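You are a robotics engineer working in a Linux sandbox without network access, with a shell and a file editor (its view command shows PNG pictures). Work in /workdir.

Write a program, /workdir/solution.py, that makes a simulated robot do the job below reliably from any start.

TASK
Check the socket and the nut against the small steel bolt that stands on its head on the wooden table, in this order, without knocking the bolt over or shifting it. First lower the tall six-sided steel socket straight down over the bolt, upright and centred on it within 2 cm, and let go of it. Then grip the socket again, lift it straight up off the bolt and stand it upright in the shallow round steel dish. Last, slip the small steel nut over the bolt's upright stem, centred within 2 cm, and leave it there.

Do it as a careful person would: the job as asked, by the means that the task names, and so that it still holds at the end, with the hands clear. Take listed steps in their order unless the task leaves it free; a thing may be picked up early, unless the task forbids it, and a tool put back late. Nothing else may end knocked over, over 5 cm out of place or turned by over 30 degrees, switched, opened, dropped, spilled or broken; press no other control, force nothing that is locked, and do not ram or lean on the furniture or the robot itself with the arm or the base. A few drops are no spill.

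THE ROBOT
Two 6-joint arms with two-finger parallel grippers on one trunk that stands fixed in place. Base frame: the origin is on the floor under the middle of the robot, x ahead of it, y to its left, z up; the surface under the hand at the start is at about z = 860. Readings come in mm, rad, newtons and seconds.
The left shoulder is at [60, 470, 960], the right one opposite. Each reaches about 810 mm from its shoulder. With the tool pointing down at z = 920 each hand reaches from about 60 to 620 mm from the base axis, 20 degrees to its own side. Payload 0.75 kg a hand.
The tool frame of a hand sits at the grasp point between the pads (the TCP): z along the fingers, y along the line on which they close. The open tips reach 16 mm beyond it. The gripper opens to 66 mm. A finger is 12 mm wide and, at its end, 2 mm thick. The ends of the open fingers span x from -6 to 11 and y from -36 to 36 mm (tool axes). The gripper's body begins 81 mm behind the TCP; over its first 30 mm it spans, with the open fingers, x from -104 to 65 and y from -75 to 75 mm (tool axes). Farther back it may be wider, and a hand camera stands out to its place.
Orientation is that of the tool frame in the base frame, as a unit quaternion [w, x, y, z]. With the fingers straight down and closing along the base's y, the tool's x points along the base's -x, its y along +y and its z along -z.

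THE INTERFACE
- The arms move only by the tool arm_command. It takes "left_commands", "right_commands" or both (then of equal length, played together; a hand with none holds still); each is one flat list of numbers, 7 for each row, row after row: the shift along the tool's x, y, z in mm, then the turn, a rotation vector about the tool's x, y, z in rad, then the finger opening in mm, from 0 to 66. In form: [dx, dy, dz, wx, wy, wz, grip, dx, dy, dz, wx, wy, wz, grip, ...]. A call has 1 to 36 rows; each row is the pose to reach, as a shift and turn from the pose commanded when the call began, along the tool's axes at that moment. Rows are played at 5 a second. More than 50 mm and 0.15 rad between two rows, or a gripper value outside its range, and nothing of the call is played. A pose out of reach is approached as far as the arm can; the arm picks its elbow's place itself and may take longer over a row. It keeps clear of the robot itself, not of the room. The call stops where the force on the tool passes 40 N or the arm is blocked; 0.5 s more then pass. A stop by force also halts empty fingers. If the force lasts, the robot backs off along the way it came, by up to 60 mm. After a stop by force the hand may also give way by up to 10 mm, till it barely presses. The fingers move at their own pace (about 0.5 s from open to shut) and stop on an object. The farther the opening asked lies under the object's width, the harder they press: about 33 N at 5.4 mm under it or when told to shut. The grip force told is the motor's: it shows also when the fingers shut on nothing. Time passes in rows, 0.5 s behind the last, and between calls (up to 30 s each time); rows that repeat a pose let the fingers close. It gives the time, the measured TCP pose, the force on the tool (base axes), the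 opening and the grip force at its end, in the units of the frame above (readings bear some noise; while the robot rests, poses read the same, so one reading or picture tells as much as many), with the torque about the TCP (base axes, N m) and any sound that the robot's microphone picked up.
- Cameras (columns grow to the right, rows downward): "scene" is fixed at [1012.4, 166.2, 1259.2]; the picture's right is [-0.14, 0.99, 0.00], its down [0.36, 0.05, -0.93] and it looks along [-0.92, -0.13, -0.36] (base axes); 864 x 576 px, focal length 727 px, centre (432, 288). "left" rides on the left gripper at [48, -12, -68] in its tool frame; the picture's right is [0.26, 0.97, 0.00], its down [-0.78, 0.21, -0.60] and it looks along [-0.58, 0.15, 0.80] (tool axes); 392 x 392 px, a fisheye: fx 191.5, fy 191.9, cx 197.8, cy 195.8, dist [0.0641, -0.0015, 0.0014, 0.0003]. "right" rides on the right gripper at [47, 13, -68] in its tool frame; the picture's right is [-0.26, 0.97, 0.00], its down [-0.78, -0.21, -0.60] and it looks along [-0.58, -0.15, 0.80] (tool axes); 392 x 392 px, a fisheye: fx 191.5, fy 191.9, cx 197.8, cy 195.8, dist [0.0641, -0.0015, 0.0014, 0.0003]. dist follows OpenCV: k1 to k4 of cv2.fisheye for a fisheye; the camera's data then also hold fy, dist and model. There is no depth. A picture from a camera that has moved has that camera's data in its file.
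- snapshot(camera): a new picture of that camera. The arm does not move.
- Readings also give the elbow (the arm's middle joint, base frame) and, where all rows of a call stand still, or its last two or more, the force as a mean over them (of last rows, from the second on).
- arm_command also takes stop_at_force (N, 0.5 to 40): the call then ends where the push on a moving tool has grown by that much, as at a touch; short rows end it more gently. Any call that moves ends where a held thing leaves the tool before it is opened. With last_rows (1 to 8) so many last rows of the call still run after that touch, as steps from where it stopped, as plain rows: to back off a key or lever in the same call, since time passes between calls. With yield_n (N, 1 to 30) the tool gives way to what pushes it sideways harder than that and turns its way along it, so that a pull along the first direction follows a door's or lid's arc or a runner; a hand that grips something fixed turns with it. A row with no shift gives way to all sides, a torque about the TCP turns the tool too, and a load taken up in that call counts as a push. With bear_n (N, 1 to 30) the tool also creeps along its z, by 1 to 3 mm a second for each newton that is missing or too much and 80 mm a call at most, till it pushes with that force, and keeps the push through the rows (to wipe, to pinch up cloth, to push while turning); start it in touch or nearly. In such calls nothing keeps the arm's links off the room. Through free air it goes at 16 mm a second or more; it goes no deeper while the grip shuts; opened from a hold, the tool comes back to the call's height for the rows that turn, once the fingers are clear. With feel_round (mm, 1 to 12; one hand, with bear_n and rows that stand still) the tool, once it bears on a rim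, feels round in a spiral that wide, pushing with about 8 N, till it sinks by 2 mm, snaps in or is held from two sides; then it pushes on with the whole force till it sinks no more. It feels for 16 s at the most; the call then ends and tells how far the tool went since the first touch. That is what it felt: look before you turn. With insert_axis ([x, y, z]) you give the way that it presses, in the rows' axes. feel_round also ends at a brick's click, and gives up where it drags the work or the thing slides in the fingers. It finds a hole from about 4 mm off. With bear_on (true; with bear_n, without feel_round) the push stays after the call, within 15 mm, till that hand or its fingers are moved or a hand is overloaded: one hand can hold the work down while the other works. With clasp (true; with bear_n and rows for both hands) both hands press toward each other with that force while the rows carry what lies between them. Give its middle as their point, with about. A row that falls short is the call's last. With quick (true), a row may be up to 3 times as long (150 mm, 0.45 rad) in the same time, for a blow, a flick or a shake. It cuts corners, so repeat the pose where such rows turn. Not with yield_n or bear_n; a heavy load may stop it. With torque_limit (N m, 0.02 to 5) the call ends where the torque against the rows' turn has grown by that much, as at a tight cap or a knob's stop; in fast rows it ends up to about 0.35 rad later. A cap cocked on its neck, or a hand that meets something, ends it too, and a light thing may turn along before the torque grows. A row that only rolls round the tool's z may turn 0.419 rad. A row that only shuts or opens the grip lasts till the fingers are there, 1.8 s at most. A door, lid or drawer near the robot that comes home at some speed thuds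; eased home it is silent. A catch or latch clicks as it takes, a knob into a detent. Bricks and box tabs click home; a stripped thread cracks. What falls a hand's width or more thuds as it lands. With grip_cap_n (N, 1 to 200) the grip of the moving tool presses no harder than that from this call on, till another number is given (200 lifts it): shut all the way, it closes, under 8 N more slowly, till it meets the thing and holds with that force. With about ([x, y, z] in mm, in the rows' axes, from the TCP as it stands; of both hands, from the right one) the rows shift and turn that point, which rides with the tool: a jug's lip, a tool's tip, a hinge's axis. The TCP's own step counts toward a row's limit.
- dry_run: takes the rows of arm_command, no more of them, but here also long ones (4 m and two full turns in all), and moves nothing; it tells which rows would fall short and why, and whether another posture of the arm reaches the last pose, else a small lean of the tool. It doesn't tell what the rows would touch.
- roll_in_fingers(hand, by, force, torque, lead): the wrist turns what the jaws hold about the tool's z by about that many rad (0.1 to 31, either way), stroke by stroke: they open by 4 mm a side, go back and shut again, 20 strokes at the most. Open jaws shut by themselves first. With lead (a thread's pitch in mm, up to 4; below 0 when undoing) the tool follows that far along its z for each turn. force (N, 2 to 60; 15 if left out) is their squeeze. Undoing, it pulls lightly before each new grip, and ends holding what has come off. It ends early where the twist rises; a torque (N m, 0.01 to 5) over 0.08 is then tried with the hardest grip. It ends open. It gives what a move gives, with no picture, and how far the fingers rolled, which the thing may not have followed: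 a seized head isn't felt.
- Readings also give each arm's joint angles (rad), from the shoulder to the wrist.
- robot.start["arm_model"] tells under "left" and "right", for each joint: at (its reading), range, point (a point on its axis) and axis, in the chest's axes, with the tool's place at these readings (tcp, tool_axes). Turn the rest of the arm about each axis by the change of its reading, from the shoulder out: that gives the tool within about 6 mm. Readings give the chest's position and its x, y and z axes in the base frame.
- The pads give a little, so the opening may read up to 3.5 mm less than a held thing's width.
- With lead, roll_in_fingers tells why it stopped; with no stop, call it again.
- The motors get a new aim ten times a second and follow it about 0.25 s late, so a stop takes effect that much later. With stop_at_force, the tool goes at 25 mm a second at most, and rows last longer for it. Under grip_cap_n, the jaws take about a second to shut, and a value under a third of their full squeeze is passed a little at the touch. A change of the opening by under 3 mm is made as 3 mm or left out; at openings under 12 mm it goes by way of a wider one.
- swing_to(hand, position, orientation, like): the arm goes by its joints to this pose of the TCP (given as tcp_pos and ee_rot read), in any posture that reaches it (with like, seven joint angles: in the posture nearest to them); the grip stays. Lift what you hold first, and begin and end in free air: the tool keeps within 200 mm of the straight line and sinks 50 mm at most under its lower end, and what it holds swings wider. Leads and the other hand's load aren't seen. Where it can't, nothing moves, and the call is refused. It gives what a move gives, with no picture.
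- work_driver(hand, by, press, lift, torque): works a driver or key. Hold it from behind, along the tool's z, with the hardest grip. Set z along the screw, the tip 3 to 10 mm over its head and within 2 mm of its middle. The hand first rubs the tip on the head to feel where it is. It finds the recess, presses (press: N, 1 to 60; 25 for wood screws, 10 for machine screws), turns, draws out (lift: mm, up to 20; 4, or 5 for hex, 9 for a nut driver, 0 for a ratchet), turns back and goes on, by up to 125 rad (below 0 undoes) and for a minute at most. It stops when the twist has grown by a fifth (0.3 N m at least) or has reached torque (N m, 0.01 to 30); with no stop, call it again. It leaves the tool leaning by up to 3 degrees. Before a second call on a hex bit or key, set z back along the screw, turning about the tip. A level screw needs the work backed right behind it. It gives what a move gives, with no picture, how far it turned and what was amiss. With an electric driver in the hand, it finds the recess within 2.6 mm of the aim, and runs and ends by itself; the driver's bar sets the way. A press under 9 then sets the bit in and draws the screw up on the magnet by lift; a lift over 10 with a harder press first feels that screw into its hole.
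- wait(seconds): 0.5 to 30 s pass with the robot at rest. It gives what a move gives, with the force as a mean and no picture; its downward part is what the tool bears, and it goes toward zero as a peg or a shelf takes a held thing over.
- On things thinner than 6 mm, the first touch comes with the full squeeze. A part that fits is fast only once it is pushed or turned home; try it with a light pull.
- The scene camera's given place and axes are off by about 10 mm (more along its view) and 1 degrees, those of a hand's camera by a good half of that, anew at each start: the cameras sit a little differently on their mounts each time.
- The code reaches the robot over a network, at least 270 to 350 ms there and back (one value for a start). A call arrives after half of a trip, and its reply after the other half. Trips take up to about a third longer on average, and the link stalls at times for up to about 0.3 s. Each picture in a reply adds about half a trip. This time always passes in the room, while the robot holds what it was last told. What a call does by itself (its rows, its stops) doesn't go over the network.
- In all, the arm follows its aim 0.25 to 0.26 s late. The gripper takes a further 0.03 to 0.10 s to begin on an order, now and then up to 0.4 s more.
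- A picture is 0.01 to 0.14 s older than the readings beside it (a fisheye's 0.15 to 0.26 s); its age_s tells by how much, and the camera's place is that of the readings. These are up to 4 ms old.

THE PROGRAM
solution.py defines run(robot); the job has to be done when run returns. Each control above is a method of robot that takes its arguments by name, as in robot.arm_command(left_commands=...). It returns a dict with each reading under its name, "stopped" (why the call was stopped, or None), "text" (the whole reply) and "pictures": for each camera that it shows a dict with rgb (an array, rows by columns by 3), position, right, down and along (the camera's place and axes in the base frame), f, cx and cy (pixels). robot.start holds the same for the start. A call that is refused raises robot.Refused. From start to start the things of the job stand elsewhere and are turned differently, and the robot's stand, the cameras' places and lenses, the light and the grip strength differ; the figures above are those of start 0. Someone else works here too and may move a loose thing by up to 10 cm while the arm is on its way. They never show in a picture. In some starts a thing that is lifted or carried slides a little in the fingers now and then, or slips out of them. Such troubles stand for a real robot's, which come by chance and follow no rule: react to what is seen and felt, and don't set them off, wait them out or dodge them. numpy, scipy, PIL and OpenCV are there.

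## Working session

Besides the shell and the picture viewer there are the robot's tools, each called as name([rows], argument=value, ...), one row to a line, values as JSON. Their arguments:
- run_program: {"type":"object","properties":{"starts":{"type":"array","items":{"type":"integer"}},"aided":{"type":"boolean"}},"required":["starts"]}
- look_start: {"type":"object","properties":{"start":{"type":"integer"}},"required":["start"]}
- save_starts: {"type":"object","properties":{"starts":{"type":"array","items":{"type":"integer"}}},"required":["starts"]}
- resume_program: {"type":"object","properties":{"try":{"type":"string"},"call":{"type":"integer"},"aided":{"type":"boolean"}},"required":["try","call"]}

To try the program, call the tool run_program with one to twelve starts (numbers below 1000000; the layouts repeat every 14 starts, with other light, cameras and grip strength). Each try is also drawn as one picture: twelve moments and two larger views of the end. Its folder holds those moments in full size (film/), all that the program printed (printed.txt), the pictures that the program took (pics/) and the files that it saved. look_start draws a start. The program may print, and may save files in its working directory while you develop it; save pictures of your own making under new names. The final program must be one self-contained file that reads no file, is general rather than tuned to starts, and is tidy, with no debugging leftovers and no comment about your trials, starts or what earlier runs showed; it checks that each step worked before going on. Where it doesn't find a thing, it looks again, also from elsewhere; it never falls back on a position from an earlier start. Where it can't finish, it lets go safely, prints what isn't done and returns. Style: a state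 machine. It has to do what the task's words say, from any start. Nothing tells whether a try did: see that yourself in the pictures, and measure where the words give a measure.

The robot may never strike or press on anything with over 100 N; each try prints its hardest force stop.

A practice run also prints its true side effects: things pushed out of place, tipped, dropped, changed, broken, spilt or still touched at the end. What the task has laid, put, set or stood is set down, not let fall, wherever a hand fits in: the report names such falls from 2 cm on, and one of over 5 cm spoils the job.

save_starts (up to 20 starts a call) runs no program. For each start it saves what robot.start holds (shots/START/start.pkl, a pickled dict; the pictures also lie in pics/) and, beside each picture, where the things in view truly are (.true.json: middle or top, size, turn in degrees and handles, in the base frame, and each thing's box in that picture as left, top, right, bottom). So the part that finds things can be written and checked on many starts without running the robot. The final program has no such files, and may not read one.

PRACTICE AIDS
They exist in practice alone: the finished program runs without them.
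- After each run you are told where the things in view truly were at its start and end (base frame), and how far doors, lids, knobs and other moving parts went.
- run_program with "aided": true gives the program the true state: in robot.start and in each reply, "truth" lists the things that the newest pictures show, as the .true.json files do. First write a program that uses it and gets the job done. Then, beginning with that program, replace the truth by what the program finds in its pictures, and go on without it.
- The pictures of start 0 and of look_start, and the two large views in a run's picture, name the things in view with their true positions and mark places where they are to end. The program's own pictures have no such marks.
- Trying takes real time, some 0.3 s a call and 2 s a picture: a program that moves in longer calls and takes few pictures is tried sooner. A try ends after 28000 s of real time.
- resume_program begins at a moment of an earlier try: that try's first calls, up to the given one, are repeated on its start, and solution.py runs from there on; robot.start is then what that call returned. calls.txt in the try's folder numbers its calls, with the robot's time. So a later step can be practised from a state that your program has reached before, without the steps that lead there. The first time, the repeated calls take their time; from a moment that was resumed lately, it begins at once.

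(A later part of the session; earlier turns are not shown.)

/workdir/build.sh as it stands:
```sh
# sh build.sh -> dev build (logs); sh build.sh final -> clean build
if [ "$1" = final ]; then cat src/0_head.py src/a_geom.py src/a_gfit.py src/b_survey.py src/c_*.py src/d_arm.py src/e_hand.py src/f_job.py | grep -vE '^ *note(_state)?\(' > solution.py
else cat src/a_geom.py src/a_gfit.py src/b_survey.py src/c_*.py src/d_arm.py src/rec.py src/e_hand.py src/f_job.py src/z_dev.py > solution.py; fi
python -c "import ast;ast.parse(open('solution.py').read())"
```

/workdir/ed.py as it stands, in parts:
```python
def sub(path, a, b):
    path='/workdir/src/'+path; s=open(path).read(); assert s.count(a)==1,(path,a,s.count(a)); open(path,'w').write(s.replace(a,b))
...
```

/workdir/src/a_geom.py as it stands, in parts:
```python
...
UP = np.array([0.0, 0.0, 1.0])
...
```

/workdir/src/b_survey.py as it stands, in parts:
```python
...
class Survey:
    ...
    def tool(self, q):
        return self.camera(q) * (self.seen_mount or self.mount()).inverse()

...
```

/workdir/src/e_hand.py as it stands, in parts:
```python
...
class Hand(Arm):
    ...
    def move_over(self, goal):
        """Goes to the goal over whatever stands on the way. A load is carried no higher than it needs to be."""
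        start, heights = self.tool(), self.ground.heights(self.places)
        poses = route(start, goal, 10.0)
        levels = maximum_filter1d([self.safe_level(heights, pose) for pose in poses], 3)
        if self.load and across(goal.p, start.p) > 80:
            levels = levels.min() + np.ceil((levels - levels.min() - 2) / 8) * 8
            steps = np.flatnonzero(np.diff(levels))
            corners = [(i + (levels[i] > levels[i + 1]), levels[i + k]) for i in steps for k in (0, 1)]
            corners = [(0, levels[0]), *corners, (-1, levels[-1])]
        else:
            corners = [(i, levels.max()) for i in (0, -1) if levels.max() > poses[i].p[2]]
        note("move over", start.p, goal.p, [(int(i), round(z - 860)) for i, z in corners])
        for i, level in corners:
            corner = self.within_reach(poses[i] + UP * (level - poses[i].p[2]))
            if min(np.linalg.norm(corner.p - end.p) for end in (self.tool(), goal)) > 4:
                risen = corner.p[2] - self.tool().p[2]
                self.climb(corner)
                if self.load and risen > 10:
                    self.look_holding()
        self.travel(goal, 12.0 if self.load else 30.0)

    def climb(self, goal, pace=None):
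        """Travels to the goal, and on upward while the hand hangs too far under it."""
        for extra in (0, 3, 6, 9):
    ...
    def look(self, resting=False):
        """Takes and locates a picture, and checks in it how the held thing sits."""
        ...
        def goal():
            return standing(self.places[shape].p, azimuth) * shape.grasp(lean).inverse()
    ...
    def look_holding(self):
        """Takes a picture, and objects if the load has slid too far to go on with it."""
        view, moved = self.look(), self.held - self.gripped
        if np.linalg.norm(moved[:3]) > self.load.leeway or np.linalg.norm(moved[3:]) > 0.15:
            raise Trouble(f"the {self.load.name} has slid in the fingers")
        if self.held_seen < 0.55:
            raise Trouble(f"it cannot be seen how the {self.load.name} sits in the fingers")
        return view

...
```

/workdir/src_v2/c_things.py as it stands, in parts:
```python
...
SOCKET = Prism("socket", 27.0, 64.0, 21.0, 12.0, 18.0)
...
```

```bash
cd /workdir
rm -rf src_v5; cp -r src src_v5; cat src/b_survey.py
```

```text
# ---------------------------------------------------------------- where the hand truly is

# The outline of a fingertip as the hand camera sees it, in the tool's axes, y counted from the pad.
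FINGER = np.array([[18.4, 17.0, -25.0], [9.9, -0.1, 16.0], [0.2, -0.6, 15.0], [-13.6, 3.1, -25.0]])
LIKENESS = 0.15          # of the grain in two views that lie rightly on each other


class View:
    """A picture of a hand camera, with the camera's pose over the table."""

    def __init__(self, picture, lens, q, gap, pose):
        self.lens, self.q, self.gap, self.pose = lens, q, gap, pose
        rgb = lens.colours(picture)
        self.image, self.grey = blur(rgb, 0.6), np.log(rgb.mean(2) + 8)
        self.free = np.pad(lens.all_rays[4:-4, 4:-4, 2] > 0.5, 4).astype(np.uint8)      # where the room is in sight
        self.wood, self.located = self.free, False

    def project(self, points):
        return self.lens.project(self.pose.inner(points))

    def cast(self, rays, z=TABLE_Z):
        """Where rays of the camera meet the level z."""
        rays = rays @ self.pose.R.T
        return self.pose.p + rays * ((z - self.pose.p[2]) / np.minimum(rays[..., 2:], -1e-3))

    def footprint(self):
        """A frame on the table, in the middle of what is in sight."""
        return standing(self.cast(unit(np.array([0.0, -0.3, 1.0]))), heading(self.pose.R[:, 0]))

    def height(self):
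        return self.pose.p[2] - TABLE_Z

    def shows(self, pixels):
        """Which of these places lie inside the picture and clear of the fingers."""
        return sample(self.free, pixels.reshape(1, -1, 2), cv2.INTER_NEAREST).reshape(pixels.shape[:-1]) > 0

    def cover(self, mask, points, margin):
        """Clears in the mask what the hull of these points hides."""
        if (self.pose.inner(points)[:, 2] > 0).all():
            outline = cv2.convexHull(self.project(points).round().astype(np.int32))
            cv2.fillConvexPoly(mask, outline, 0)
            cv2.polylines(mask, [outline], True, 0, 2 * margin + 1)

    def hide_fingers(self, mount):
        front, tip, heel, back = FINGER + [0, self.gap / 2, 0]
        corners = [[45, front[1] + 70, -40], front + [10, 8, -10], front, tip, heel, back, back + [-50, -2, -45]]
        line = pieces(corners, 6, 0.0).reshape(-1, 3)
        for side in (1, -1):
            outline = self.lens.project(mount.inner(line * [1, side, 1]))
            beyond = self.lens.centre + [[side * 400, 400], [side * 400, 0]]
            outline = np.vstack([outline, beyond]).round().astype(np.int32)
            cv2.fillPoly(self.free, [outline], 0)
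            cv2.polylines(self.free, [outline], True, 0, 5)

    def find_wood(self):
        """Marks the pixels that show the bare table: those of its prevailing colour."""
        colour = blur(np.log(self.image + 8), 0.8)
        traits = [colour.mean(2), colour[..., 0] - colour[..., 2],
                  colour[..., 1] - (colour[..., 0] + colour[..., 2]) / 2]
        slope = self.lens.all_rays @ self.pose.R[2]
        usable = (self.free > 0) & (slope < -0.3)
        warm = usable & (traits[1] > 0.15) & (traits[0] > np.log(45))
        if warm.sum() < 500:
            self.wood = np.zeros_like(self.free)
            return
        light, warmth, green = [t - np.median(t[warm]) for t in traits]
        wood = usable & (abs(warmth) < 0.18) & (abs(green) < 0.06) & (light > -0.6) & (light < 0.5)
        wood = cv2.morphologyEx(wood.astype(np.uint8), cv2.MORPH_CLOSE, np.ones((5, 5), np.uint8))
        self.wood = cv2.erode(wood, np.ones((7, 7), np.uint8))


def grain(image, mask, sigma):
    """The fine pattern of an image inside a mask, without its shading and with even contrast."""
    def mean(values, s):
        return blur(values * mask, s) / (blur(mask, s) + 1e-3)
    mask = mask.astype(np.float32)
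    image = image - (image * mask).sum() / (mask.sum() + 1e-6)
    pattern = mean(image, sigma) - mean(image, 3 * sigma)
    return pattern / np.sqrt(mean(pattern * pattern, 6 * sigma) + 1e-5) * mask


def match_grain(view, other, poses, reach):
    """The strength of the best match between the grain of two views, and the pose of the first that gives it:
    one of these poses, shifted by up to `reach`."""
    cell = max(view.height(), other.height()) / 150
    steps, n = (np.arange(256) - 128) * cell, min(int(reach / cell), 40)
    plane = (view.footprint().p + other.footprint().p) / 2 + np.dstack(np.meshgrid(steps, steps) + (np.zeros((256, 256)),))

    def spectra(v, pose):
        where = v.lens.project(pose.inner(plane))
        mask = sample(v.wood, where, cv2.INTER_NEAREST).astype(np.float32)
        pattern = grain(sample(v.grey, where), mask, 1.2)
        whitened = np.gradient(pattern, axis=0)
        return np.fft.rfft2([pattern, whitened / (whitened.std() + 1e-6) * pattern.std(), mask])
    fixed, matches = spectra(other, other.pose), []
    for pose in poses:
        plain, fine, area = np.roll(np.fft.irfft2(fixed * spectra(view, pose).conj()), n, (1, 2))[:, :2 * n + 1, :2 * n + 1]
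        score = (plain + fine) / 2 / (area + 1000)
        row, column = np.unravel_index(score.argmax(), score.shape)
        matches.append((score.max(), pose + [(column - n) * cell, (row - n) * cell, 0]))
    return max(matches, key=first)


class Tie:
    """Spots of the table's grain that two views share."""

    PATCH = 20

    def __init__(self, a, b, sigma):
        self.a, self.b = a, b = (a, b) if a.height() > b.height() else (b, a)
        where = b.project(a.cast(a.lens.all_rays))
        mask = a.wood & sample(b.wood, where, cv2.INTER_NEAREST)
        one = grain(a.grey, mask, sigma)
        two = grain(sample(b.grey, where, cv2.INTER_CUBIC), mask, sigma)
        mask = cv2.erode(mask, np.ones((5, 5), np.uint8)).astype(np.float32)
        n = self.PATCH
        rows, columns = mask.shape[0] // n, mask.shape[1] // n

        def total(values):
            return (values * mask)[:rows * n, :columns * n].reshape(rows, n, columns, n).sum((1, 3)).ravel()
        g, h = np.gradient(one)[::-1], np.gradient(two)[::-1]
        area = total(1.0)
        likeness = total(one * two) / np.sqrt(total(one ** 2) * total(two ** 2) + 1e-6)
        H = np.array([[total(g[i] * h[j] + g[j] * h[i]) / 2 for j in (0, 1)] for i in (0, 1)]).transpose(2, 0, 1)
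        pull = np.array([total((g[i] + h[i]) / 2 * (one - two)) for i in (0, 1)]).T
        noise = total((one - two) ** 2) / (area + 1) + 0.02
        middle = np.array([total(a.lens.pixels[..., i]) for i in (0, 1)]).T / (area[:, None] + 1e-6)
        self.overlap = int((area > n * n / 2).sum())
        keep = (area > n * n / 2) & (likeness > 0.4)
        strength, directions = np.linalg.eigh(H[keep])
        strength = np.maximum(strength, 1e-3)
        shift = np.clip(np.einsum("nij,ni->nj", directions, pull[keep]) / strength, -3 * sigma, 3 * sigma)
        spread = np.sqrt(noise[keep, None] * 10 * sigma ** 2 / strength + 0.05 ** 2)
        middle = middle[keep]
        self.ray_a = a.lens.rays(middle)
        self.ray_b = unit(b.pose.inner(a.cast(a.lens.rays(middle + np.einsum("nij,nj->ni", directions, shift)))))
        per_ray = np.stack([a.lens.project(self.ray_a + 1e-4 * e) - a.lens.project(self.ray_a - 1e-4 * e)
                            for e in np.eye(3)], -1) / 2e-4
        self.weight = (directions / spread[:, None, :]).transpose(0, 2, 1) @ per_ray

    def equations(self):
        """The spots' misfits, weighted against outliers, and their change with both poses."""
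        spots = self.b.cast(self.ray_b)
        from_a, from_b = spots - self.a.pose.p, spots - self.b.pose.p
        G = self.weight @ self.a.pose.R.T / np.linalg.norm(from_a, axis=1)[:, None, None]
        misfit = np.einsum("nij,nj->ni", G, from_a)
        G = G - misfit[:, :, None] * (from_a / (from_a ** 2).sum(1, keepdims=True))[:, None]
        onto = G.copy()
        onto[:, :, 2] -= np.einsum("nij,nj->ni", G, from_b) / from_b[:, 2:]
        J = np.concatenate([-G, np.cross(G, from_a[:, None]), onto, -np.cross(onto, from_b[:, None])], -1)
        size = (misfit ** 2).sum(1)
        trust = 1 / np.sqrt(1 + size / max(4.0, 2 * np.median(size)))
        return (misfit * trust[:, None]).ravel(), (J * trust[:, None, None]).reshape(-1, 12)


class Survey:
    """Locates one hand's camera over the table from the wood's grain, picture by picture,
    and learns from that how the arm's true pose differs from its readings."""

    # joint offsets (6), give of the joints under their load (3), shift and turn of the camera's mount (6)
    SPREAD = np.r_[[0.025] * 6, [0.006] * 3, [5.0] * 3, [0.008] * 3]
    SCATTER = np.r_[[0.4] * 3, [0.0015] * 3]

    def __init__(self, kinematics, picture):
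        self.kin, self.lens = kinematics, Lens(picture)
        self.given_mount = kinematics.tool.inverse() * picture_pose(picture)
        self.errors, self.expected = np.zeros(len(self.SPREAD)), np.zeros(len(self.SPREAD))
        self.spread = self.SPREAD.copy()
        self.views, self.ties = [], []
        self.anchor = None          # the view whose place on the table is kept, so that the frame does not drift
        self.seen_mount = None          # the camera's pose in the tool's axes, as the fingertips show it

    def mount(self):
        return self.given_mount + self.errors[9:]

    def loads(self, q):
        """How far the hand stands out from each bending joint: a measure of that joint's load."""
        tool, axes, points = self.kin.chain(q)
        loads = np.zeros((6, 3))
        for column, (joint, lever) in enumerate(((1, 500.0), (2, 400.0), (4, 100.0))):
            loads[joint, column] = np.cross(tool.outer(-80 * UP) - points[joint], -UP) @ axes[joint] / lever
        return loads

    def true_angles(self, q):
        return q + self.errors[:6] + self.loads(q) @ self.errors[6:9]

    def modelled(self, q):
        return self.kin.pose(self.true_angles(q)) * self.mount()

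    def camera(self, q):
        """The camera's pose at the joint readings q: the model, put right by the latest view."""
        if not self.views:
            return self.modelled(q)
        latest = self.views[-1]
        return self.modelled(q) + (latest.pose - self.modelled(latest.q))

    def tool(self, q):
        return self.camera(q) * (self.seen_mount or self.mount()).inverse()

    def find_fingers(self, view):
        """Works out how the camera sits on the hand from the outline of the open fingers."""
        corners = FINGER + [0, view.gap / 2, 0]
        wire = np.concatenate([pieces(corners[:2], 6, 0.05), pieces(corners[1:3], 2, 0.2),
                               pieces(corners[2:], 5, 0.05)])
        wire = np.concatenate([wire[:, ::-1], wire * [1, -1, 1]])
        shifts = lattice(*[np.arange(-18.0, 19.0, 2.0)] * 3)
        ends = self.lens.project(self.given_mount.inner(wire - shifts[:, None, None]))
        score = np.clip(edge_score(blur(np.log(view.image + 8), 1.9), ends, True), -0.05, 0.08).mean(1)

        def outline(x):
            return [(view.image, self.lens.project((self.given_mount + x).inner(wire)), True, np.ones(len(wire), bool))]
        x, met = fit_outline(outline, np.r_[shifts[score.argmax()], 0, 0, 0], [6.0] * 3 + [0.006] * 3, (5, 4, 3, 2, 2))
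        if met > 0.85:
            self.seen_mount = self.given_mount + x
            self.expected[9:], self.spread[9:] = x, [0.7] * 3 + [0.003] * 3

    def adjust(self, ties, rounds):
        """Least squares over all camera poses and the arm's errors."""
        n = 6 * len(self.views)
        slots = {id(view): np.arange(6) + 6 * i for i, view in enumerate(self.views)}
        own = np.arange(len(self.errors)) + n
        for _ in range(rounds):
            H, g = np.zeros((own[-1] + 1,) * 2), np.zeros(own[-1] + 1)

            def add(misfit, J, slot):
                H[np.ix_(slot, slot)] += J.T @ J
                g[slot] += J.T @ misfit
            add((self.errors - self.expected) / self.spread, np.diag(1 / self.spread), own)
            for view in self.views:
                q = self.true_angles(view.q)
                tool, J = self.kin.pose(q), self.kin.jacobian(q, self.mount().p)
                J = np.hstack([np.eye(6), -J, -J @ self.loads(view.q), -np.kron(np.eye(2), tool.R)])
                add((view.pose - tool * self.mount()) / self.SCATTER, J / self.SCATTER[:, None],
                    np.r_[slots[id(view)], own])
            for tie in ties:
                add(*tie.equations(), np.r_[slots[id(tie.a)], slots[id(tie.b)]])
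            step = -np.linalg.solve(H, g)
            self.errors += step[n:]
            for view in self.views:
                view.pose = view.pose + step[slots[id(view)]]

    def shift(self, by):
        """Moves the arm and all its views over the table."""
        self.kin.base = by * self.kin.base
        for view in self.views:
            view.pose = by * view.pose

    def join(self, other):
        """Takes over the frame of the other arm's survey, from two views that show the same grain."""
        pairs = sorted(product(self.views, other.views), key=lambda pair: across(*[v.footprint().p for v in pair]))
        for own, theirs in pairs[:3]:
            self.anchor, other.anchor, pivot = own, theirs, own.footprint()
            tries = [pivot * standing(np.zeros(3), yaw) * pivot.inverse() * own.pose
                     for yaw in np.arange(-0.14, 0.14, 0.007)]
            strength, pose = match_grain(own, theirs, tries, 70.0)
            note("join", strength, (pose * own.pose.inverse() * pivot) - pivot)
            if strength > 1.5 * LIKENESS:
                return self.shift(pose * own.pose.inverse())

    def partners(self, view):
        """Up to four earlier views near this one, from different places."""
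        def distance(other):
            return np.linalg.norm(other.pose.p - view.pose.p) / min(other.height(), view.height())
        chosen = []
        for other in sorted(self.views, key=distance):
            if all(np.linalg.norm(other.pose.p - c.pose.p) > 0.25 * c.height() for c in chosen):
                chosen.append(other)
        return chosen[:4]

    def add(self, picture, q, gap, bodies=()):
        """Takes in a picture made at rest and locates it; `bodies` are the hulls of things known to be there."""
        view = View(picture, self.lens, q, gap, self.camera(q))
        if self.seen_mount is None and gap > 45:
            self.find_fingers(view)
        if self.seen_mount is not None:
            view.hide_fingers(self.seen_mount)
        view.find_wood()
        for body in bodies:
            view.cover(view.wood, body, 4)
        partners = self.partners(view)
        self.views.append(view)
        if not partners:
            return view
        before, fixed = (self.errors.copy(), [v.pose for v in self.views]), self.anchor and self.anchor.footprint()
        tries = [view.pose + UP * view.height() * lift for lift in (0, -0.02, 0.02, -0.04, 0.04)]
        strength, pose = match_grain(view, partners[0], tries, 20.0)
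        if strength > LIKENESS:
            view.pose = pose
        for sigma, count in ((2.0, 1), (1.5, 2), (1.1, 4), (1.1, 4)):
            ties = [Tie(view, other, sigma) for other in partners[:count]]
            overlap = sum(tie.overlap for tie in ties)
            ties = [tie for tie in ties if len(tie.ray_a) >= 8]
            self.adjust(self.ties + ties, 2)
        view.located = sum(len(tie.ray_a) for tie in ties) >= max(12, 0.4 * overlap)
        if view.located:
            self.ties += ties
        else:
            self.errors = before[0]
            for v, pose in zip(self.views, before[1]):
                v.pose = pose
        if fixed:
            self.shift(fixed * self.anchor.footprint().inverse())
        return view


class Ground:
    """How high the clutter on the table may stand: space is empty where the table was seen through it.
    A view shows the table where its grain is that of another view."""

    CORNER, FINE, CELL = np.array([100.0, -500.0]), 1.25, 10.0
    SIZE = (700, 1000)

    def __init__(self):
        xs, ys = [start + np.arange(0.0, size, self.FINE) for start, size in zip(self.CORNER, self.SIZE)]
        self.table = lattice(xs, ys, [TABLE_Z]).reshape(len(xs), len(ys), 3)
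        levels = TABLE_Z + np.arange(0.0, 200.0, self.CELL)
        self.points = lattice(xs[::8], ys[::8], levels).reshape(-1, len(levels), 3)
        self.empty = np.zeros(self.points.shape[:2], bool)
        self.patterns = {}          # for each camera: where it was, the grain that it saw and the grain's power

    def add(self, view):
        earlier, where = self.patterns.setdefault(view.lens, []), view.project(self.table)
        wood = sample(view.wood, where, cv2.INTER_NEAREST)
        pattern, bare = grain(sample(view.grey, where), wood, 1.0), np.zeros_like(wood)
        power = blur(pattern ** 2, 5) + 0.15
        for eye, other, other_power in earlier:
            if np.linalg.norm(eye - view.pose.p) > 35:
                alike = (blur(pattern * other, 5) > 0.5 * np.sqrt(power * other_power)).astype(np.uint8)
                alike = cv2.morphologyEx(alike, cv2.MORPH_OPEN, np.ones((13, 13), np.uint8))
                self.carve(eye, alike)
                bare |= alike
        self.carve(view.pose.p, bare)
        earlier.append((view.pose.p, pattern, power))
        del earlier[6:-3]

    def carve(self, eye, bare):
        rays = self.points - eye
        spots = eye[:2] + rays[..., :2] * (TABLE_Z - eye[2]) / np.minimum(rays[..., 2:], -1e-3)
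        self.empty |= sample(bare, (spots - self.CORNER)[..., ::-1] / self.FINE, cv2.INTER_NEAREST) > 0

    def clear(self, shape, pose):
        """Notes that nothing but this thing of the job stands there."""
        self.empty[across(self.points[:, 0], pose.p) < shape.radius + 25] = True

    def heights(self, places):
        """The height of each cell, a cell wider than seen, with these things of the job at their places.
        Whatever is solid stands on the table, though it may widen toward its top."""
        cells, square = self.points[:, 0], np.ones((3, 3), np.uint8)
        solid = np.ones((np.array(self.SIZE) / self.CELL).astype(int), np.uint8)
        heights = np.zeros(len(cells))
        for level, empty in enumerate(self.empty.T):
            overhang = level in (2, 5)
            solid = (cv2.dilate(solid, square) if overhang else solid) * ~empty.reshape(solid.shape)
            heights[solid.ravel() > 0] = (level + 1) * self.CELL
        if self.empty[:, 0].any():
            edge = np.percentile(cells[self.empty[:, 0], 0], 1)
            heights[cells[:, 0] < edge + self.CELL] = 0.0
        for shape, pose in places.items():
            near = across(cells, pose.p) < shape.radius + self.CELL
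            heights[near] = np.maximum(heights[near], pose.p[2] - TABLE_Z + shape.height)
        return cv2.dilate(heights.reshape(solid.shape), square)

    def open_spots(self, heights, near):
        """Places on the table with room around them, the nearest first."""
        table = self.empty[:, 0].reshape(heights.shape) & (heights == 0)
        room = cv2.distanceTransform(table.astype(np.uint8), cv2.DIST_L2, 5)[::2, ::2].ravel() * self.CELL
        spots = self.points[:, 0].reshape(*heights.shape, 3)[::2, ::2].reshape(-1, 3)
        return spots[np.argsort(across(spots, near) + 10 * np.maximum(40 - room, 0))]

    def under(self, heights, points):
        """The level of whatever stands under each point."""
        cell = np.round((points[..., :2] - self.CORNER) / self.CELL).astype(int)
        cell = np.clip(cell, 0, np.array(heights.shape) - 1)
        return TABLE_Z + heights[cell[..., 0], cell[..., 1]]
```

```bash
cd /workdir && cat src/0_head.py src/a_geom.py; cat t_right.py; cat ed.py; cat replay.py
```

```text
"""Checks a socket and a nut against a bolt that stands on its head.

The steps: lower the socket over the bolt and let go; stand it in the dish; slip the nut over the bolt.

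The arms' readings are too far off for fits of under a millimetre, so each hand camera locates itself from
the grain of the table, and the things are measured by fitting their outlines to its pictures. The same
pictures tell where the table is clear and how a held thing sits in the fingers. Job is the state machine.
Lengths are in mm and angles in rad.
"""
from itertools import product

import cv2
import numpy as np
from scipy.ndimage import maximum_filter1d
from scipy.spatial.transform import Rotation

TABLE_Z = 860.0
UP = np.array([0.0, 0.0, 1.0])
JOINTS = [0, 1, 3, 4, 5, 6]          # the six real ones among the seven joint readings


# ---------------------------------------------------------------- geometry

def first(items):
    return items[0]


def turn(vector):
    return Rotation.from_rotvec(vector).as_matrix()


def turn_vector(matrix):
    return Rotation.from_matrix(matrix).as_rotvec()


def unit(v):
    return v / np.linalg.norm(v, axis=-1, keepdims=True)


def wrap(angle, period=2 * np.pi):
    return (angle + period / 2) % period - period / 2


class Pose:
    """A frame: its origin p and the matrix R whose columns are its axes."""

    def __init__(self, p, R):
        self.p, self.R = np.array(p, float), np.array(R, float)

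    @staticmethod
    def from_axes(p, axes):
        return Pose(p, Rotation.from_matrix(np.array(axes, float).T).as_matrix())

    def __mul__(self, other):
        return Pose(self.p + self.R @ other.p, self.R @ other.R)

    def __sub__(self, other):
        """Shift and turn, along the outer axes, that take `other` to this pose."""
        return np.r_[self.p - other.p, turn_vector(self.R @ other.R.T)]

    def __add__(self, step):
        step = np.asarray(step, float)
        return Pose(self.p + step[:3], turn(step[3:]) @ self.R if len(step) > 3 else self.R)

    def inverse(self):
        return Pose(-self.R.T @ self.p, self.R.T)

    def outer(self, points):
        return points @ self.R.T + self.p

    def inner(self, points):
        return (points - self.p) @ self.R


def pointing(azimuth, lean):
    """The tool's axes with the fingers down, leaning by `lean` toward the azimuth, and closing across it."""
    return turn(UP * azimuth) @ turn([0.0, np.pi - lean, 0.0])


def standing(foot, yaw):
    return Pose(foot, turn(UP * yaw))


def heading(vector):
    return np.arctan2(vector[1], vector[0])


def across(a, b):
    """The level distance between two places."""
    return np.linalg.norm((a - b)[..., :2], axis=-1)


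class Kinematics:
    """The chain of one arm, as the robot describes it, standing at `base`."""

    def __init__(self, start, hand):
        model = start["arm_model"][hand]
        chest = Pose.from_axes(np.round(start["chest position"]), start["chest axes"])
        self.at = np.array(model["at"])[JOINTS]
        self.limits = np.array(model["range"])[JOINTS]
        self.points = chest.outer(np.array(model["point"])[JOINTS])
        self.axes = unit(np.array(model["axis"])[JOINTS] @ chest.R.T)
        self.tool = chest * Pose.from_axes(model["tcp"], model["tool_axes"])
        self.base, self.shoulder = standing(np.zeros(3), 0.0), self.points[1]
        self.wrist = self.tool.inner(self.points[4])
        self.length = np.linalg.norm(self.points[2] - self.points[[1, 4]], axis=1).sum()

    def chain(self, q):
        """The tool's pose and the joints' axes and points at the angles q."""
        link, axes, points = self.base, [], []
        for axis, point, R in zip(self.axes, self.points, turn(self.axes * (q - self.at)[:, None])):
            axes.append(link.R @ axis)
            points.append(link.outer(point))
            link = link * Pose(point - R @ point, R)
        return link * self.tool, np.array(axes), np.array(points)

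    def pose(self, q):
        return self.chain(q)[0]

    def jacobian(self, q, point=np.zeros(3)):
        """How a point of the tool shifts and turns with each joint."""
        tool, axes, points = self.chain(q)
        return np.vstack([np.cross(axes, tool.outer(point) - points).T, axes.T])

    def solve(self, goal, q, forward=None):
        """Joint angles near q that bring the tool to the goal; None where it is out of reach."""
        forward, q = forward or self.pose, np.array(q, float)
        if np.linalg.norm(goal.outer(self.wrist) - self.base.outer(self.shoulder)) > self.length:
            return None
        for _ in range(60):
            miss = goal - forward(q)
            if np.abs(miss[:3]).max() < 0.01 and np.abs(miss[3:]).max() < 2e-5:
                return q
            step = np.linalg.lstsq(self.jacobian(q), miss, rcond=None)[0]
            q = np.clip(q + step * min(1.0, 0.3 / np.abs(step).max()), *self.limits.T)
        return None

    def fuse(self, tool, q, turn_noise):
        """The joint angles that agree best with their coarse readings q and the read tool pose."""
        weight = np.r_[[10.0] * 3, [1 / turn_noise] * 3]
        A = np.vstack([self.jacobian(q) * weight[:, None], np.eye(6) / 0.0008])
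        return q + np.linalg.lstsq(A, np.r_[(tool - self.pose(q)) * weight, np.zeros(6)], rcond=None)[0]


class Lens:
    """The fisheye of a hand camera, and the gain that makes up for it where it is darker than usual."""

    DIMMEST, OFFSET = 55.0, 14.0          # mean level of a well exposed picture; offset of the sRGB curve

    def __init__(self, picture):
        self.f = np.array([picture["f"], picture["fy"]])
        self.centre = np.array([picture["cx"], picture["cy"]]) - 0.5
        self.k = np.array(picture["dist"])
        rows, columns = np.shape(picture["rgb"])[:2]
        self.pixels = np.dstack(np.meshgrid(np.arange(columns), np.arange(rows))).astype(float)
        self.all_rays = self.rays(self.pixels).astype(np.float32)
        self.gain = max(1.0, (self.DIMMEST + self.OFFSET) / (float(np.mean(picture["rgb"])) + self.OFFSET))

    def colours(self, picture):
        return (np.asarray(picture["rgb"], np.float32) + self.OFFSET) * self.gain - self.OFFSET

    def stretch(self, angle):
        a = angle * angle
        return 1 + a * (self.k[0] + a * (self.k[1] + a * (self.k[2] + a * self.k[3])))

    def project(self, points):
        r = np.hypot(points[..., 0], points[..., 1]) + 1e-9
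        angle = np.arctan2(r, points[..., 2])
        return points[..., :2] * (angle * self.stretch(angle) / r)[..., None] * self.f + self.centre

    def rays(self, pixels):
        m = (pixels - self.centre) / self.f
        r = np.linalg.norm(m, axis=-1, keepdims=True) + 1e-9
        angle = r
        for _ in range(10):
            angle = r / self.stretch(angle)
        return np.concatenate([m * np.sin(angle) / r, np.cos(angle)], -1)


def blur(image, sigma):
    return cv2.GaussianBlur(image, (0, 0), sigma)


def sample(image, pixels, how=cv2.INTER_LINEAR):
    """The image at these places (an array of rows by columns by 2)."""
    return cv2.remap(image, pixels.astype(np.float32), None, how)


def picture_pose(picture):
    return Pose.from_axes(picture["position"], [picture["right"], picture["down"], picture["along"]])
from dev import *
import json
exec(open('src/e_hand.py').read())
st=pickle.load(open('shots/0/start.pkl','rb'))
K={h:Kinematics(st,h) for h in('left','right')}
def ik(k,pose,bend=0.6):
    side=np.sign(k.shoulder[1]); q=k.solve(pose,np.array([-side*heading(pose.p-k.shoulder),0.5,1.5,0,0.9,0]))
    return q if q is not None and q[2]>bend and q[4]>0.25 and abs(q[5])<2.7 else None
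def at(p,az,lean): R=pointing(az,lean); return Pose(p-R@PAD,R)
def plan(k,c,psi,lp):
    out=heading(c-k.shoulder); az=psi if lp>0 else psi+np.pi; l0=lp-np.sign(lp)*np.pi/2
    A=at(np.r_[c[:2]+20*np.array([np.cos(psi),np.sin(psi)]),873.5],az,l0); q0=ik(k,A)
    if q0 is None or ik(k,A+UP*50) is None: return None
    for a in sorted(np.arange(-1.5,1.6,0.25),key=lambda a:abs(wrap(az-out-a))):
        B=at(np.r_[c[:2],860+52],out+a,lp); q1=ik(k,B)
        if q1 is None or q1[4]<0.5: continue
        q=q0; S=A+UP*50; way=(B+UP*14)-S; m=9
        for s in np.linspace(0,1,12):
            q=k.solve(S+way*s,q)
            if q is None: break
            m=min(m,q[4])
        if q is not None and m>0.3 and abs(q-q1).max()<0.3: return a
    return None
for l in (1.3,1.2,1.05,-0.9,-1.05): print(l,at(UP*52,0,l).outer(hull(50.))[:,2].min().round(), at(UP*13.5,0,l-np.sign(l)*np.pi/2).outer(HULL)[:,2].min().round())
for s in range(14):
    T={t['name']:t for t in json.load(open(f'shots/{s}/pics/000_scene.true.json'))['things']}
    b=np.array(T['bolt']['centre']); row=''
    for psi in np.radians(np.arange(0,360,20)):   # direction toward the top
        c=''
        for h,k in K.items():
            c+=h[0] if plan(k,b,psi,1.2) is not None else h[0].upper() if plan(k,b,psi,-1.0) is not None else '-'
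        row+=c+' '
    print('%2d'%s,row,b[:2])
def sub(path, a, b):
    path='/workdir/src/'+path; s=open(path).read(); assert s.count(a)==1,(path,a,s.count(a)); open(path,'w').write(s.replace(a,b))
def between(path, a, b, new):
    path='/workdir/src/'+path; s=open(path).read(); i=s.index(a); j=s.index(b,i) if b else len(s); open(path,'w').write(s[:i]+new+s[j:])
"""replay(run_dir, hook): runs the run's own copy of the program (or solution.py) against the logged replies"""
import pickle,os,sys,numpy as np,cv2
from plot import grid
class End(BaseException): pass
class Replay:
    class Refused(Exception): pass
    def __init__(s,d): s.log=pickle.load(open(d+'/log.pkl','rb')); s.start=s.log[0]['rep']; s.k=0
    def __getattr__(s,name):
        def call(**kw):
            s.k+=1
            if s.k>=len(s.log) or s.log[s.k]['name']!=name: raise End
            return s.log[s.k]['rep']
        return call
def program(path):
    G={'__name__':'x'}; cwd=os.getcwd(); src=open(path).read(); os.chdir('/tmp'); exec(compile(src,path,'exec'),G); os.chdir(cwd); return G
def replay(d,G):
    r=Replay(d); job=G['Job'](G['Recorder'](r)); G['R']=r
    try: job.run()
    except End: pass
    return job
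def draw(parts,size=220):
    out=[]; H=size/2
    for im,e,_,ok in parts:
        c=e.mean((0,1)); r=max(20,abs(e-c).max()*1.4); k=H/r; A=np.array([[k,0,H-k*c[0]],[0,k,H-k*c[1]]])
        o=cv2.warpAffine(im[...,::-1].copy(),A,(size,size),flags=cv2.INTER_CUBIC); o=np.clip(255*(np.maximum(o,0)/np.percentile(o,99))**0.7,0,255).astype(np.uint8)
        for p,g in zip(e,ok):
            if g: cv2.line(o,*[tuple(np.round((A@np.r_[q,1])*16).astype(int)) for q in p],(0,255,0),1,cv2.LINE_AA,4)
        out.append(o)
    return out
np.set_printoptions(precision=2,suppress=True,linewidth=170)
```

```bash
cd /workdir && python - <<'E'
from ed import sub
sub('e_hand.py','''        """Goes to the goal over whatever stands on the way. A load is carried no higher than it needs to be."""
        start, heights = self.tool(), self.ground.heights(self.places)
''','''        """Goes to the goal over whatever stands on the way. A load is carried no higher than it needs to be,
        and the socket, which can slide far down between the pads, is looked at after each leg of the way."""
        start, held, heights = self.tool(), self.held, self.ground.heights(self.places)
''')
sub('e_hand.py','''                risen = corner.p[2] - self.tool().p[2]
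                self.climb(corner)
                if self.load and risen > 10:
                    self.look_holding()
''','''                self.climb(corner)
                if self.load is SOCKET:
                    self.look_holding()
                    sunk = goal.R[2] @ (held.p - self.held.p)
                    if sunk > 3:
                        return self.move_over(goal + UP * sunk)
''')
sub('e_hand.py','''        """Takes a picture, and objects if the load has slid too far to go on with it."""
        view, moved = self.look(), self.held - self.gripped
''','''        """Takes a picture, and objects if the load has slid too far to go on with it, or has got out of sight."""
        seen_before, view, moved = self.held_seen, self.look(), self.held - self.gripped
''')
sub('e_hand.py','''        if self.held_seen < 0.55:''','''        if self.held_seen < 0.55 <= seen_before:''')
E
sh build.sh && echo built
```

```text
built
```

run_program(starts=[160], aided=true)

```text
start 160: the program ran to its end; ended at 466 s after 240 calls; force stops 0; side effects: none; picture: runs/044_start160/film.png
truly, at the start (base frame, mm): deep plug socket middle [450.0, 173.0, 892.0], turned 65.0 degrees; bolt middle [555.0, 6.0, 876.0], turned -165.0 degrees; parts dish middle [644.0, 153.0, 873.0], turned -17.0 degrees; nut middle [432.0, -64.0, 865.0], turned -149.0 degrees; mixing cup middle [350.0, -250.0, 911.0], turned -90.0 degrees; two-cycle oil bottle cap middle [550.0, -250.0, 1004.0], turned -90.0 degrees; shop rag middle [352.0, -322.0, 865.0], its own corners [[393.0, -308.0, 861.0], [387.0, -305.0, 862.0], [377.0, -303.0, 861.0], [383.0, -273.0, 865.0]], 33% lying open; two-cycle oil bottle middle [550.0, -250.0, 935.0], turned -90.0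 degrees; stir stick middle [290.0, -380.0, 863.0], turned -90.0 degrees; coolant overflow tank middle [660.0, -130.0, 920.0], turned -90.0 degrees; rubber stamp middle [670.0, 250.0, 899.0], turned 180.0 degrees
truly, at the end (base frame, mm): deep plug socket middle [644.0, 152.0, 896.0], turned 59.0 degrees; bolt middle [555.0, 7.0, 876.0], turned -165.0 degrees; parts dish middle [644.0, 153.0, 873.0], turned -17.0 degrees; nut middle [555.0, 7.0, 871.0], turned -165.0 degrees; mixing cup middle [350.0, -250.0, 911.0], turned -90.0 degrees; stir stick middle [290.0, -380.0, 863.0], turned -90.0 degrees; shop rag middle [352.0, -322.0, 865.0], its own corners [[393.0, -308.0, 861.0], [387.0, -305.0, 862.0], [377.0, -303.0, 861.0], [383.0, -273.0, 865.0]], 33% lying open; mixing fuel bottle cap middle [500.0, -460.0, 1004.0], turned -90.0 degrees; two-cycle oil bottle cap middle [550.0, -250.0, 1004.0], turned -90.0 degrees; mixing fuel bottle middle [500.0, -460.0, 935.0], turned -90.0 degrees; two-cycle oil bottle middle [550.0, -250.0, 935.0], turned -90.0 degrees; coolant bottle cap middle [610.0, -360.0, 1004.0], turned -90.0 degrees
Done: lower the socket over the bolt (0.3 mm off centre).
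Trouble: the socket has slid in the fingers.
Done: stand the socket in the dish (1.0 mm off centre).
Done: slip the nut over the bolt (1.3 mm off centre).
```

```bash
cd /workdir; grep -nE "^==|move over|TROUBLE|held socket" runs/044_start160/notes.txt | cut -c1-230 | head -90; python t_slip.py 044
```

```text
1:== begin 1 None [('deep', [450, 173, 892], 0), ('bolt', [555, 6, 876], 0), ('part', [644, 153, 873], 0), ('nut', [432, -64, 865], 0)]
2:== survey 3 None [('deep', [450, 173, 892], 0), ('bolt', [555, 6, 876], 0), ('part', [644, 153, 873], 0), ('nut', [432, -64, 865], 0)]
9:move over [ 429.5  -157.24 1060.85] [ 200. -330. 1130.] []
21:== find 26 left [('deep', [450, 173, 892], 0), ('bolt', [555, 6, 876], 0), ('part', [644, 153, 873], 0), ('nut', [432, -64, 865], 0)]
24:move over [ 426.93  171.45 1062.38] [ 500.19   85.18 1060.  ] []
26:move over [ 500.26   86.72 1060.77] [494.3   27.98 975.8 ] []
29:move over [493.28  26.38 976.86] [534.82  53.77 945.8 ] []
31:move over [534.94  54.65 943.31] [505.25  15.27 945.8 ] []
34:move over [505.75  15.03 946.44] [447.73 203.32 992.  ] [(0, 132)]
39:move over [448.18 203.55 994.42] [417.24 163.7  992.  ] []
42:== take 41 left [('deep', [450, 173, 892], 0), ('bolt', [555, 6, 876], 0), ('part', [644, 153, 873], 0), ('nut', [432, -64, 865], 0)]
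46:move over [416.73 163.71 993.5 ] [436.04 176.41 972.46] []
62:held socket [  0.05  -0.05   0.82   0.35 -50.35  -0.28] 0.78
64:== bring 54 left [('deep', [450, 171, 907], 1), ('bolt', [555, 6, 876], 0), ('part', [644, 153, 873], 0), ('nut', [432, -64, 865], 0)]
65:move over [435.82 174.59 905.03] [503.75  72.63 905.12] [(0, 45), (1, 45), (1, 85), (9, 85), (9, 77), (10, 77), (10, 45), (-1, 45)]
67:held socket [ 0.04 -0.03 -0.17 -0.04  7.08 -2.33] 0.72
70:held socket [ 0.04 -0.08 -0.17 -0.21  2.6  -5.21] 0.78
73:held socket [  0.04  -0.11  -0.08  -0.92 -32.76  -5.98] 0.72
76:held socket [  0.05  -0.1   -0.24   0.05 -16.72  -5.93] 0.78
79:held socket [ 0.04  0.06 -0.45  0.98 14.36  3.87] 0.72
82:held socket [  0.03  -0.01  -0.06  -0.13 -27.06   0.52] 0.72
84:held socket [-0.   -0.09 -0.9  -1.33 46.26 -7.07] 0.78
86:move over [503.44  72.59 903.8 ] [572.35  33.42 937.22] [(0, 77), (-1, 77)]
88:held socket [ 0.01 -0.11 -0.03 -1.4  12.94 -9.83] 0.83
90:held socket [ 0.    0.04 -0.58  0.47 25.4   4.7 ] 0.61
91:held socket [  6.77   0.24 -47.79  11.4   13.27  -7.21] 0.19 0.15
92:held socket [  1.31   0.13 -49.26   4.28 171.17   0.57] 0.31 0.0
93:held socket [ -0.14  -0.19 -40.63  12.64 122.53 -47.29] 0.31 0.0
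94:held socket [ -1.31   0.23 -35.65   6.34 160.1    1.06] 0.44 0.0
95:held socket [ -5.94  -0.17 -28.5   -5.17 241.25 -10.06] 0.38 0.0
96:held socket [ -2.26   0.11 -20.24   3.4  164.82   1.39] 0.53 0.0
97:held socket [  1.37   0.08 -13.47   7.3  -58.36  -0.79] 0.76 0.0
98:held socket [ -2.44  -0.29  -7.66   2.97 245.69 -24.81] 0.5 0.0
99:held socket [  1.07   0.06  -3.4    4.69 -20.79  -2.58] 1.0 0.0
100:held socket [ -1.54  -0.19   0.24 -13.83 121.72   6.97] 0.5 0.0
104:== line_up 72 left [('deep', [586, 28, 935], 1), ('bolt', [555, 6, 876], 0), ('part', [644, 153, 873], 0), ('nut', [432, -64, 865], 0)]
105:held socket [ 0.02 -0.01  0.06  0.53  0.53 -0.38] 0.89
109:held socket [ 0.02 -0.06  0.09 -0.24 -7.85 -0.96] 1.0
118:== set_down 83 left [('deep', [556, 5, 893], 1), ('bolt', [555, 6, 876], 0), ('part', [644, 153, 873], 0), ('nut', [432, -64, 865], 0)]
121:== verify 86 left [('deep', [555, 5, 892], 0), ('bolt', [555, 6, 876], 0), ('part', [644, 153, 873], 0), ('nut', [432, -64, 865], 0)]
122:move over [546.63  10.71 947.9 ] [519.02  67.46 992.54] [(0, 98)]
125:move over [518.6   69.28 994.57] [487.25  33.9  992.54] []
128:== find 91 left [('deep', [555, 5, 892], 0), ('bolt', [555, 6, 876], 0), ('part', [644, 153, 873], 0), ('nut', [432, -64, 865], 0)]
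131:move over [487.95  33.42 997.37] [ 576.45  214.1  1060.  ] [(0, 200)]
134:move over [ 575.9   213.82 1059.37] [ 554.94  174.65 1060.  ] [(0, 200)]
137:move over [ 556.25  176.34 1059.68] [518.65  67.42 992.  ] []
139:move over [518.57  66.42 994.04] [486.86  33.87 992.  ] []
142:== take 100 left [('deep', [555, 5, 892], 0), ('bolt', [555, 6, 876], 0), ('part', [644, 153, 873], 0), ('nut', [432, -64, 865], 0)]
146:move over [485.3   33.39 990.96] [543.08  12.42 972.46] []
163:held socket [-0.    0.24 -0.47 -2.06  0.53 -9.96] 0.22
164:held socket [ -1.3   -0.37 -41.26 -12.69  -5.76   7.61] 0.96 0.15
165:held socket [  3.15   0.04 -45.81 -13.76 108.24  42.76] 0.62 0.0
166:held socket [ -1.37  -0.38 -41.24 -12.46  -6.1    7.38] 0.96 0.0
167:held socket [   0.61   -0.18  -38.55    1.52 -125.25    5.43] 0.62 0.0
168:held socket [   4.53   -0.56  -30.23   -5.15 -308.98  -17.82] 0.52 0.0
169:held socket [ -1.15  -0.1  -22.5    0.74 -63.35   3.29] 0.62 0.0
170:held socket [   0.31    0.09  -16.67  -12.92 -301.01   22.74] 0.46 0.0
171:held socket [  -0.61    0.29  -12.46    7.7  -149.23   23.04] 0.69 0.0
172:held socket [  -1.27   -0.33    0.     24.33 -333.79  -21.14] 0.44 0.0
173:held socket [ -5.14  -0.13   2.15   3.26 204.36   2.43] 0.33 0.0
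175:TROUBLE the socket has slid in the fingers [541.02  13.89 932.27]
176:== recover 114 left [('deep', [552, 8, 894], 1), ('bolt', [554, 6, 876], 0), ('part', [644, 153, 873], 0), ('nut', [432, -64, 865], 0)]
177:held socket [ 0.   -0.11 -0.06  3.07  0.19 -5.53] 1.0
182:== find 120 left [('deep', [554, 7, 892], 0), ('bolt', [554, 6, 876], 0), ('part', [644, 153, 873], 0), ('nut', [432, -64, 865], 0)]
185:move over [542.51  15.03 977.88] [ 576.56  213.74 1060.  ] [(0, 159)]
188:move over [ 576.42  213.78 1059.  ] [580.78 158.91 997.61] [(-1, 158)]
192:move over [578.94 159.16 996.12] [517.67  68.8  992.14] []
194:move over [518.04  67.78 994.08] [485.91  35.25 992.14] []
197:== take 130 left [('deep', [554, 7, 892], 0), ('bolt', [554, 6, 876], 0), ('part', [644, 153, 873], 0), ('nut', [432, -64, 865], 0)]
201:move over [486.59  34.65 992.48] [541.63  13.85 972.46] []
220:held socket [-0.01  0.05 -0.49  0.92 -1.81  2.32] 0.94
222:== bring 146 left [('deep', [553, 5, 940], 1), ('bolt', [554, 6, 876], 0), ('part', [644, 153, 873], 0), ('nut', [432, -64, 865], 0)]
223:move over [539.95  12.55 937.39] [567.6   57.45 904.6 ] [(-1, 76)]
226:held socket [ 0.01  0.05 -0.16 -0.42  3.13 -0.65] 0.78
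228:held socket [ 0.01 -0.02 -0.36  1.13 -3.15 -1.74] 0.89
230:move over [568.17  57.39 903.02] [625.73 127.03 930.44] [(0, 45), (2, 45), (2, 53), (3, 53), (3, 69), (-1, 69)]
232:held socket [ -0.    -0.08  -0.43  -1.35   6.58 -10.96] 0.89
236:held socket [ 0.02 -0.06 -0.35 -0.41 -8.96 -7.44] 1.0
239:held socket [  0.01  -0.13  -0.38  -0.26  -3.52 -10.9 ] 0.89
242:held socket [ 0.02 -0.05 -0.26  0.34  3.84 -5.77] 1.0
244:held socket [ -0.01   0.1   -0.24  -0.13 -12.63   5.99] 0.78
248:== line_up 162 left [('deep', [640, 122, 934], 0), ('bolt', [554, 6, 876], 0), ('part', [644, 153, 873], 0), ('nut', [432, -64, 865], 0)]
249:held socket [-0.02  0.14 -0.16  0.73 24.99  7.57] 0.94
253:held socket [ 0.   -0.01  0.01 -0.91 -4.94 -3.41] 0.83
257:== set_down 166 left [('deep', [645, 151, 909], 0), ('bolt', [554, 6, 876], 0), ('part', [644, 153, 873], 0), ('nut', [432, -64, 865], 0)]
262:== verify 171 left [('deep', [644, 152, 896], 0), ('bolt', [554, 6, 876], 0), ('part', [644, 153, 873], 0), ('nut', [432, -64, 865], 0)]
263:move over [630.58 156.95 949.85] [ 569.84  216.08 1060.  ] [(0, 190)]
266:move over [ 569.3   218.33 1063.34] [574.36 161.91 996.49] [(-1, 157)]
270:== find 177 left [('deep', [644, 152, 896], 0), ('bolt', [554, 6, 876], 0), ('part', [644, 153, 873], 0), ('nut', [432, -64, 865], 0)]
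273:move over [573.31 162.43 996.81] [ 200.  330. 1130.] []
044_start160 111 take deep rel world [ -2.5   1.4 -41. ] from [554.   6. 897.] to [553.   8. 892.] tilt 1 gap 27.0 rows 11
044_start160 146 bring deep rel world [ 0.6  0.2 -2.4] from [553.   5. 940.] to [581.  52. 933.] tilt 1 gap 26.9 rows 10
044_start160 160 bring deep rel world [ 2.1 -0.9 -2.8] from [594.  65. 930.] to [640. 121. 934.] tilt 0 gap 26.9 rows 13
044_start160 203 bring nut rel world [ 0.2 -0.6 -2.5] from [432. -63. 880.] to [488. -29. 881.] tilt 0 gap 18.1 rows 12
044_start160 207 bring nut rel world [ 2.6 -3.5 -3.9] from [488. -28. 911.] to [538.  25. 914.] tilt 2 gap 18.1 rows 12
044_start160 213 line_up nut rel world [-3.1  0.6  2.7] from [573.  14. 911.] to [554.   6. 911.] tilt 2 gap 18.1 rows 10
```

```bash
cd /workdir && cat t_map.py; timeout 550 python t_map.py own 044_start160:54 2>&1 | tail -5; ls -t pics | head -3
```

```text
"""python t_map.py run:call ... -> height maps of the working hand at that call"""
from replay import *
from multiprocessing import Pool
def one(a):
    d,k=a.split(':'); d='/workdir/runs/'+d; G=program(d+'/solution.py' if 'own' in sys.argv else '/workdir/solution.py'); G['print']=lambda *a,**k:0
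    r=Replay(d); r.log=r.log[:int(k)]; os.chdir('/tmp'); job=G['Job'](G['Recorder'](r))
    try: job.run()
    except End: pass
    h=job.hand; H=h.ground.heights(job.places)[5:65,10:90]
    im=cv2.resize(cv2.applyColorMap((H*1.27).astype(np.uint8),cv2.COLORMAP_TURBO),None,fx=6,fy=6,interpolation=cv2.INTER_NEAREST)
    px=lambda p:(int((p[1]+405)*.6),int((p[0]-145)*.6))
    for n,t in h.robot.known.items():
        if 'size' in t and 'cap' not in n and t['size'][2]>8: cv2.circle(im,px(t['centre']),int(t['size'][0]*.3),(255,255,255),1); cv2.putText(im,'%d'%t['size'][2],px(t['centre']),0,.35,(255,255,255))
    for p in h.tool().outer(G['hull'](h.gap)): cv2.circle(im,px(p),1,(0,0,0),-1)
    cv2.putText(im,a+' '+h.hand,(3,12),0,.45,(255,255,255)); return im
if __name__=='__main__':
    with Pool(2) as p: ims=p.map(one,[a for a in sys.argv[1:] if ':' in a])
    os.chdir('/workdir'); grid(ims,3,'pics/a.png')
a.png
b.png
an1.png
```

View /workdir/pics/a.png

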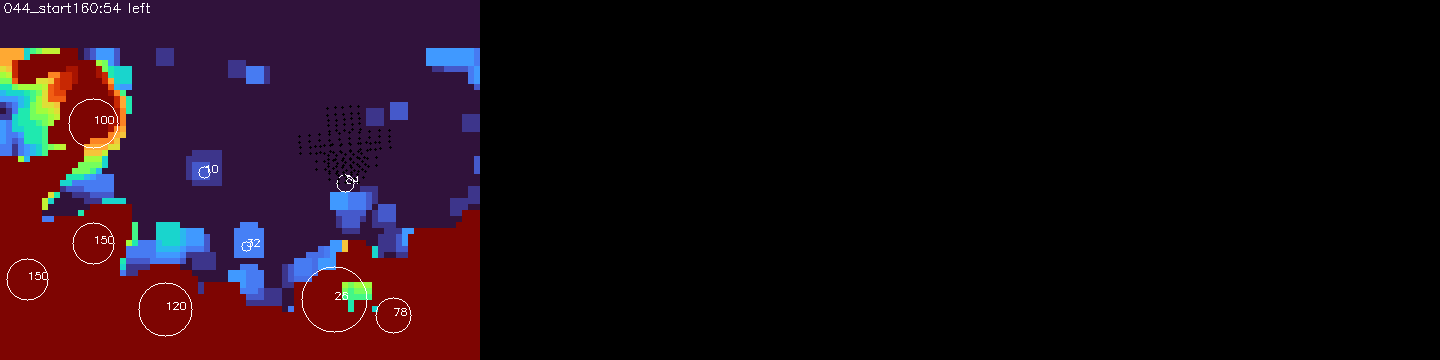

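```bash
cd /workdir && sh build.sh final && python t_lint.py && cp solution.py final_v6.py
```

```text
edges unused {'eye'}
attrs set()
1742 lines; long: []
[]
```

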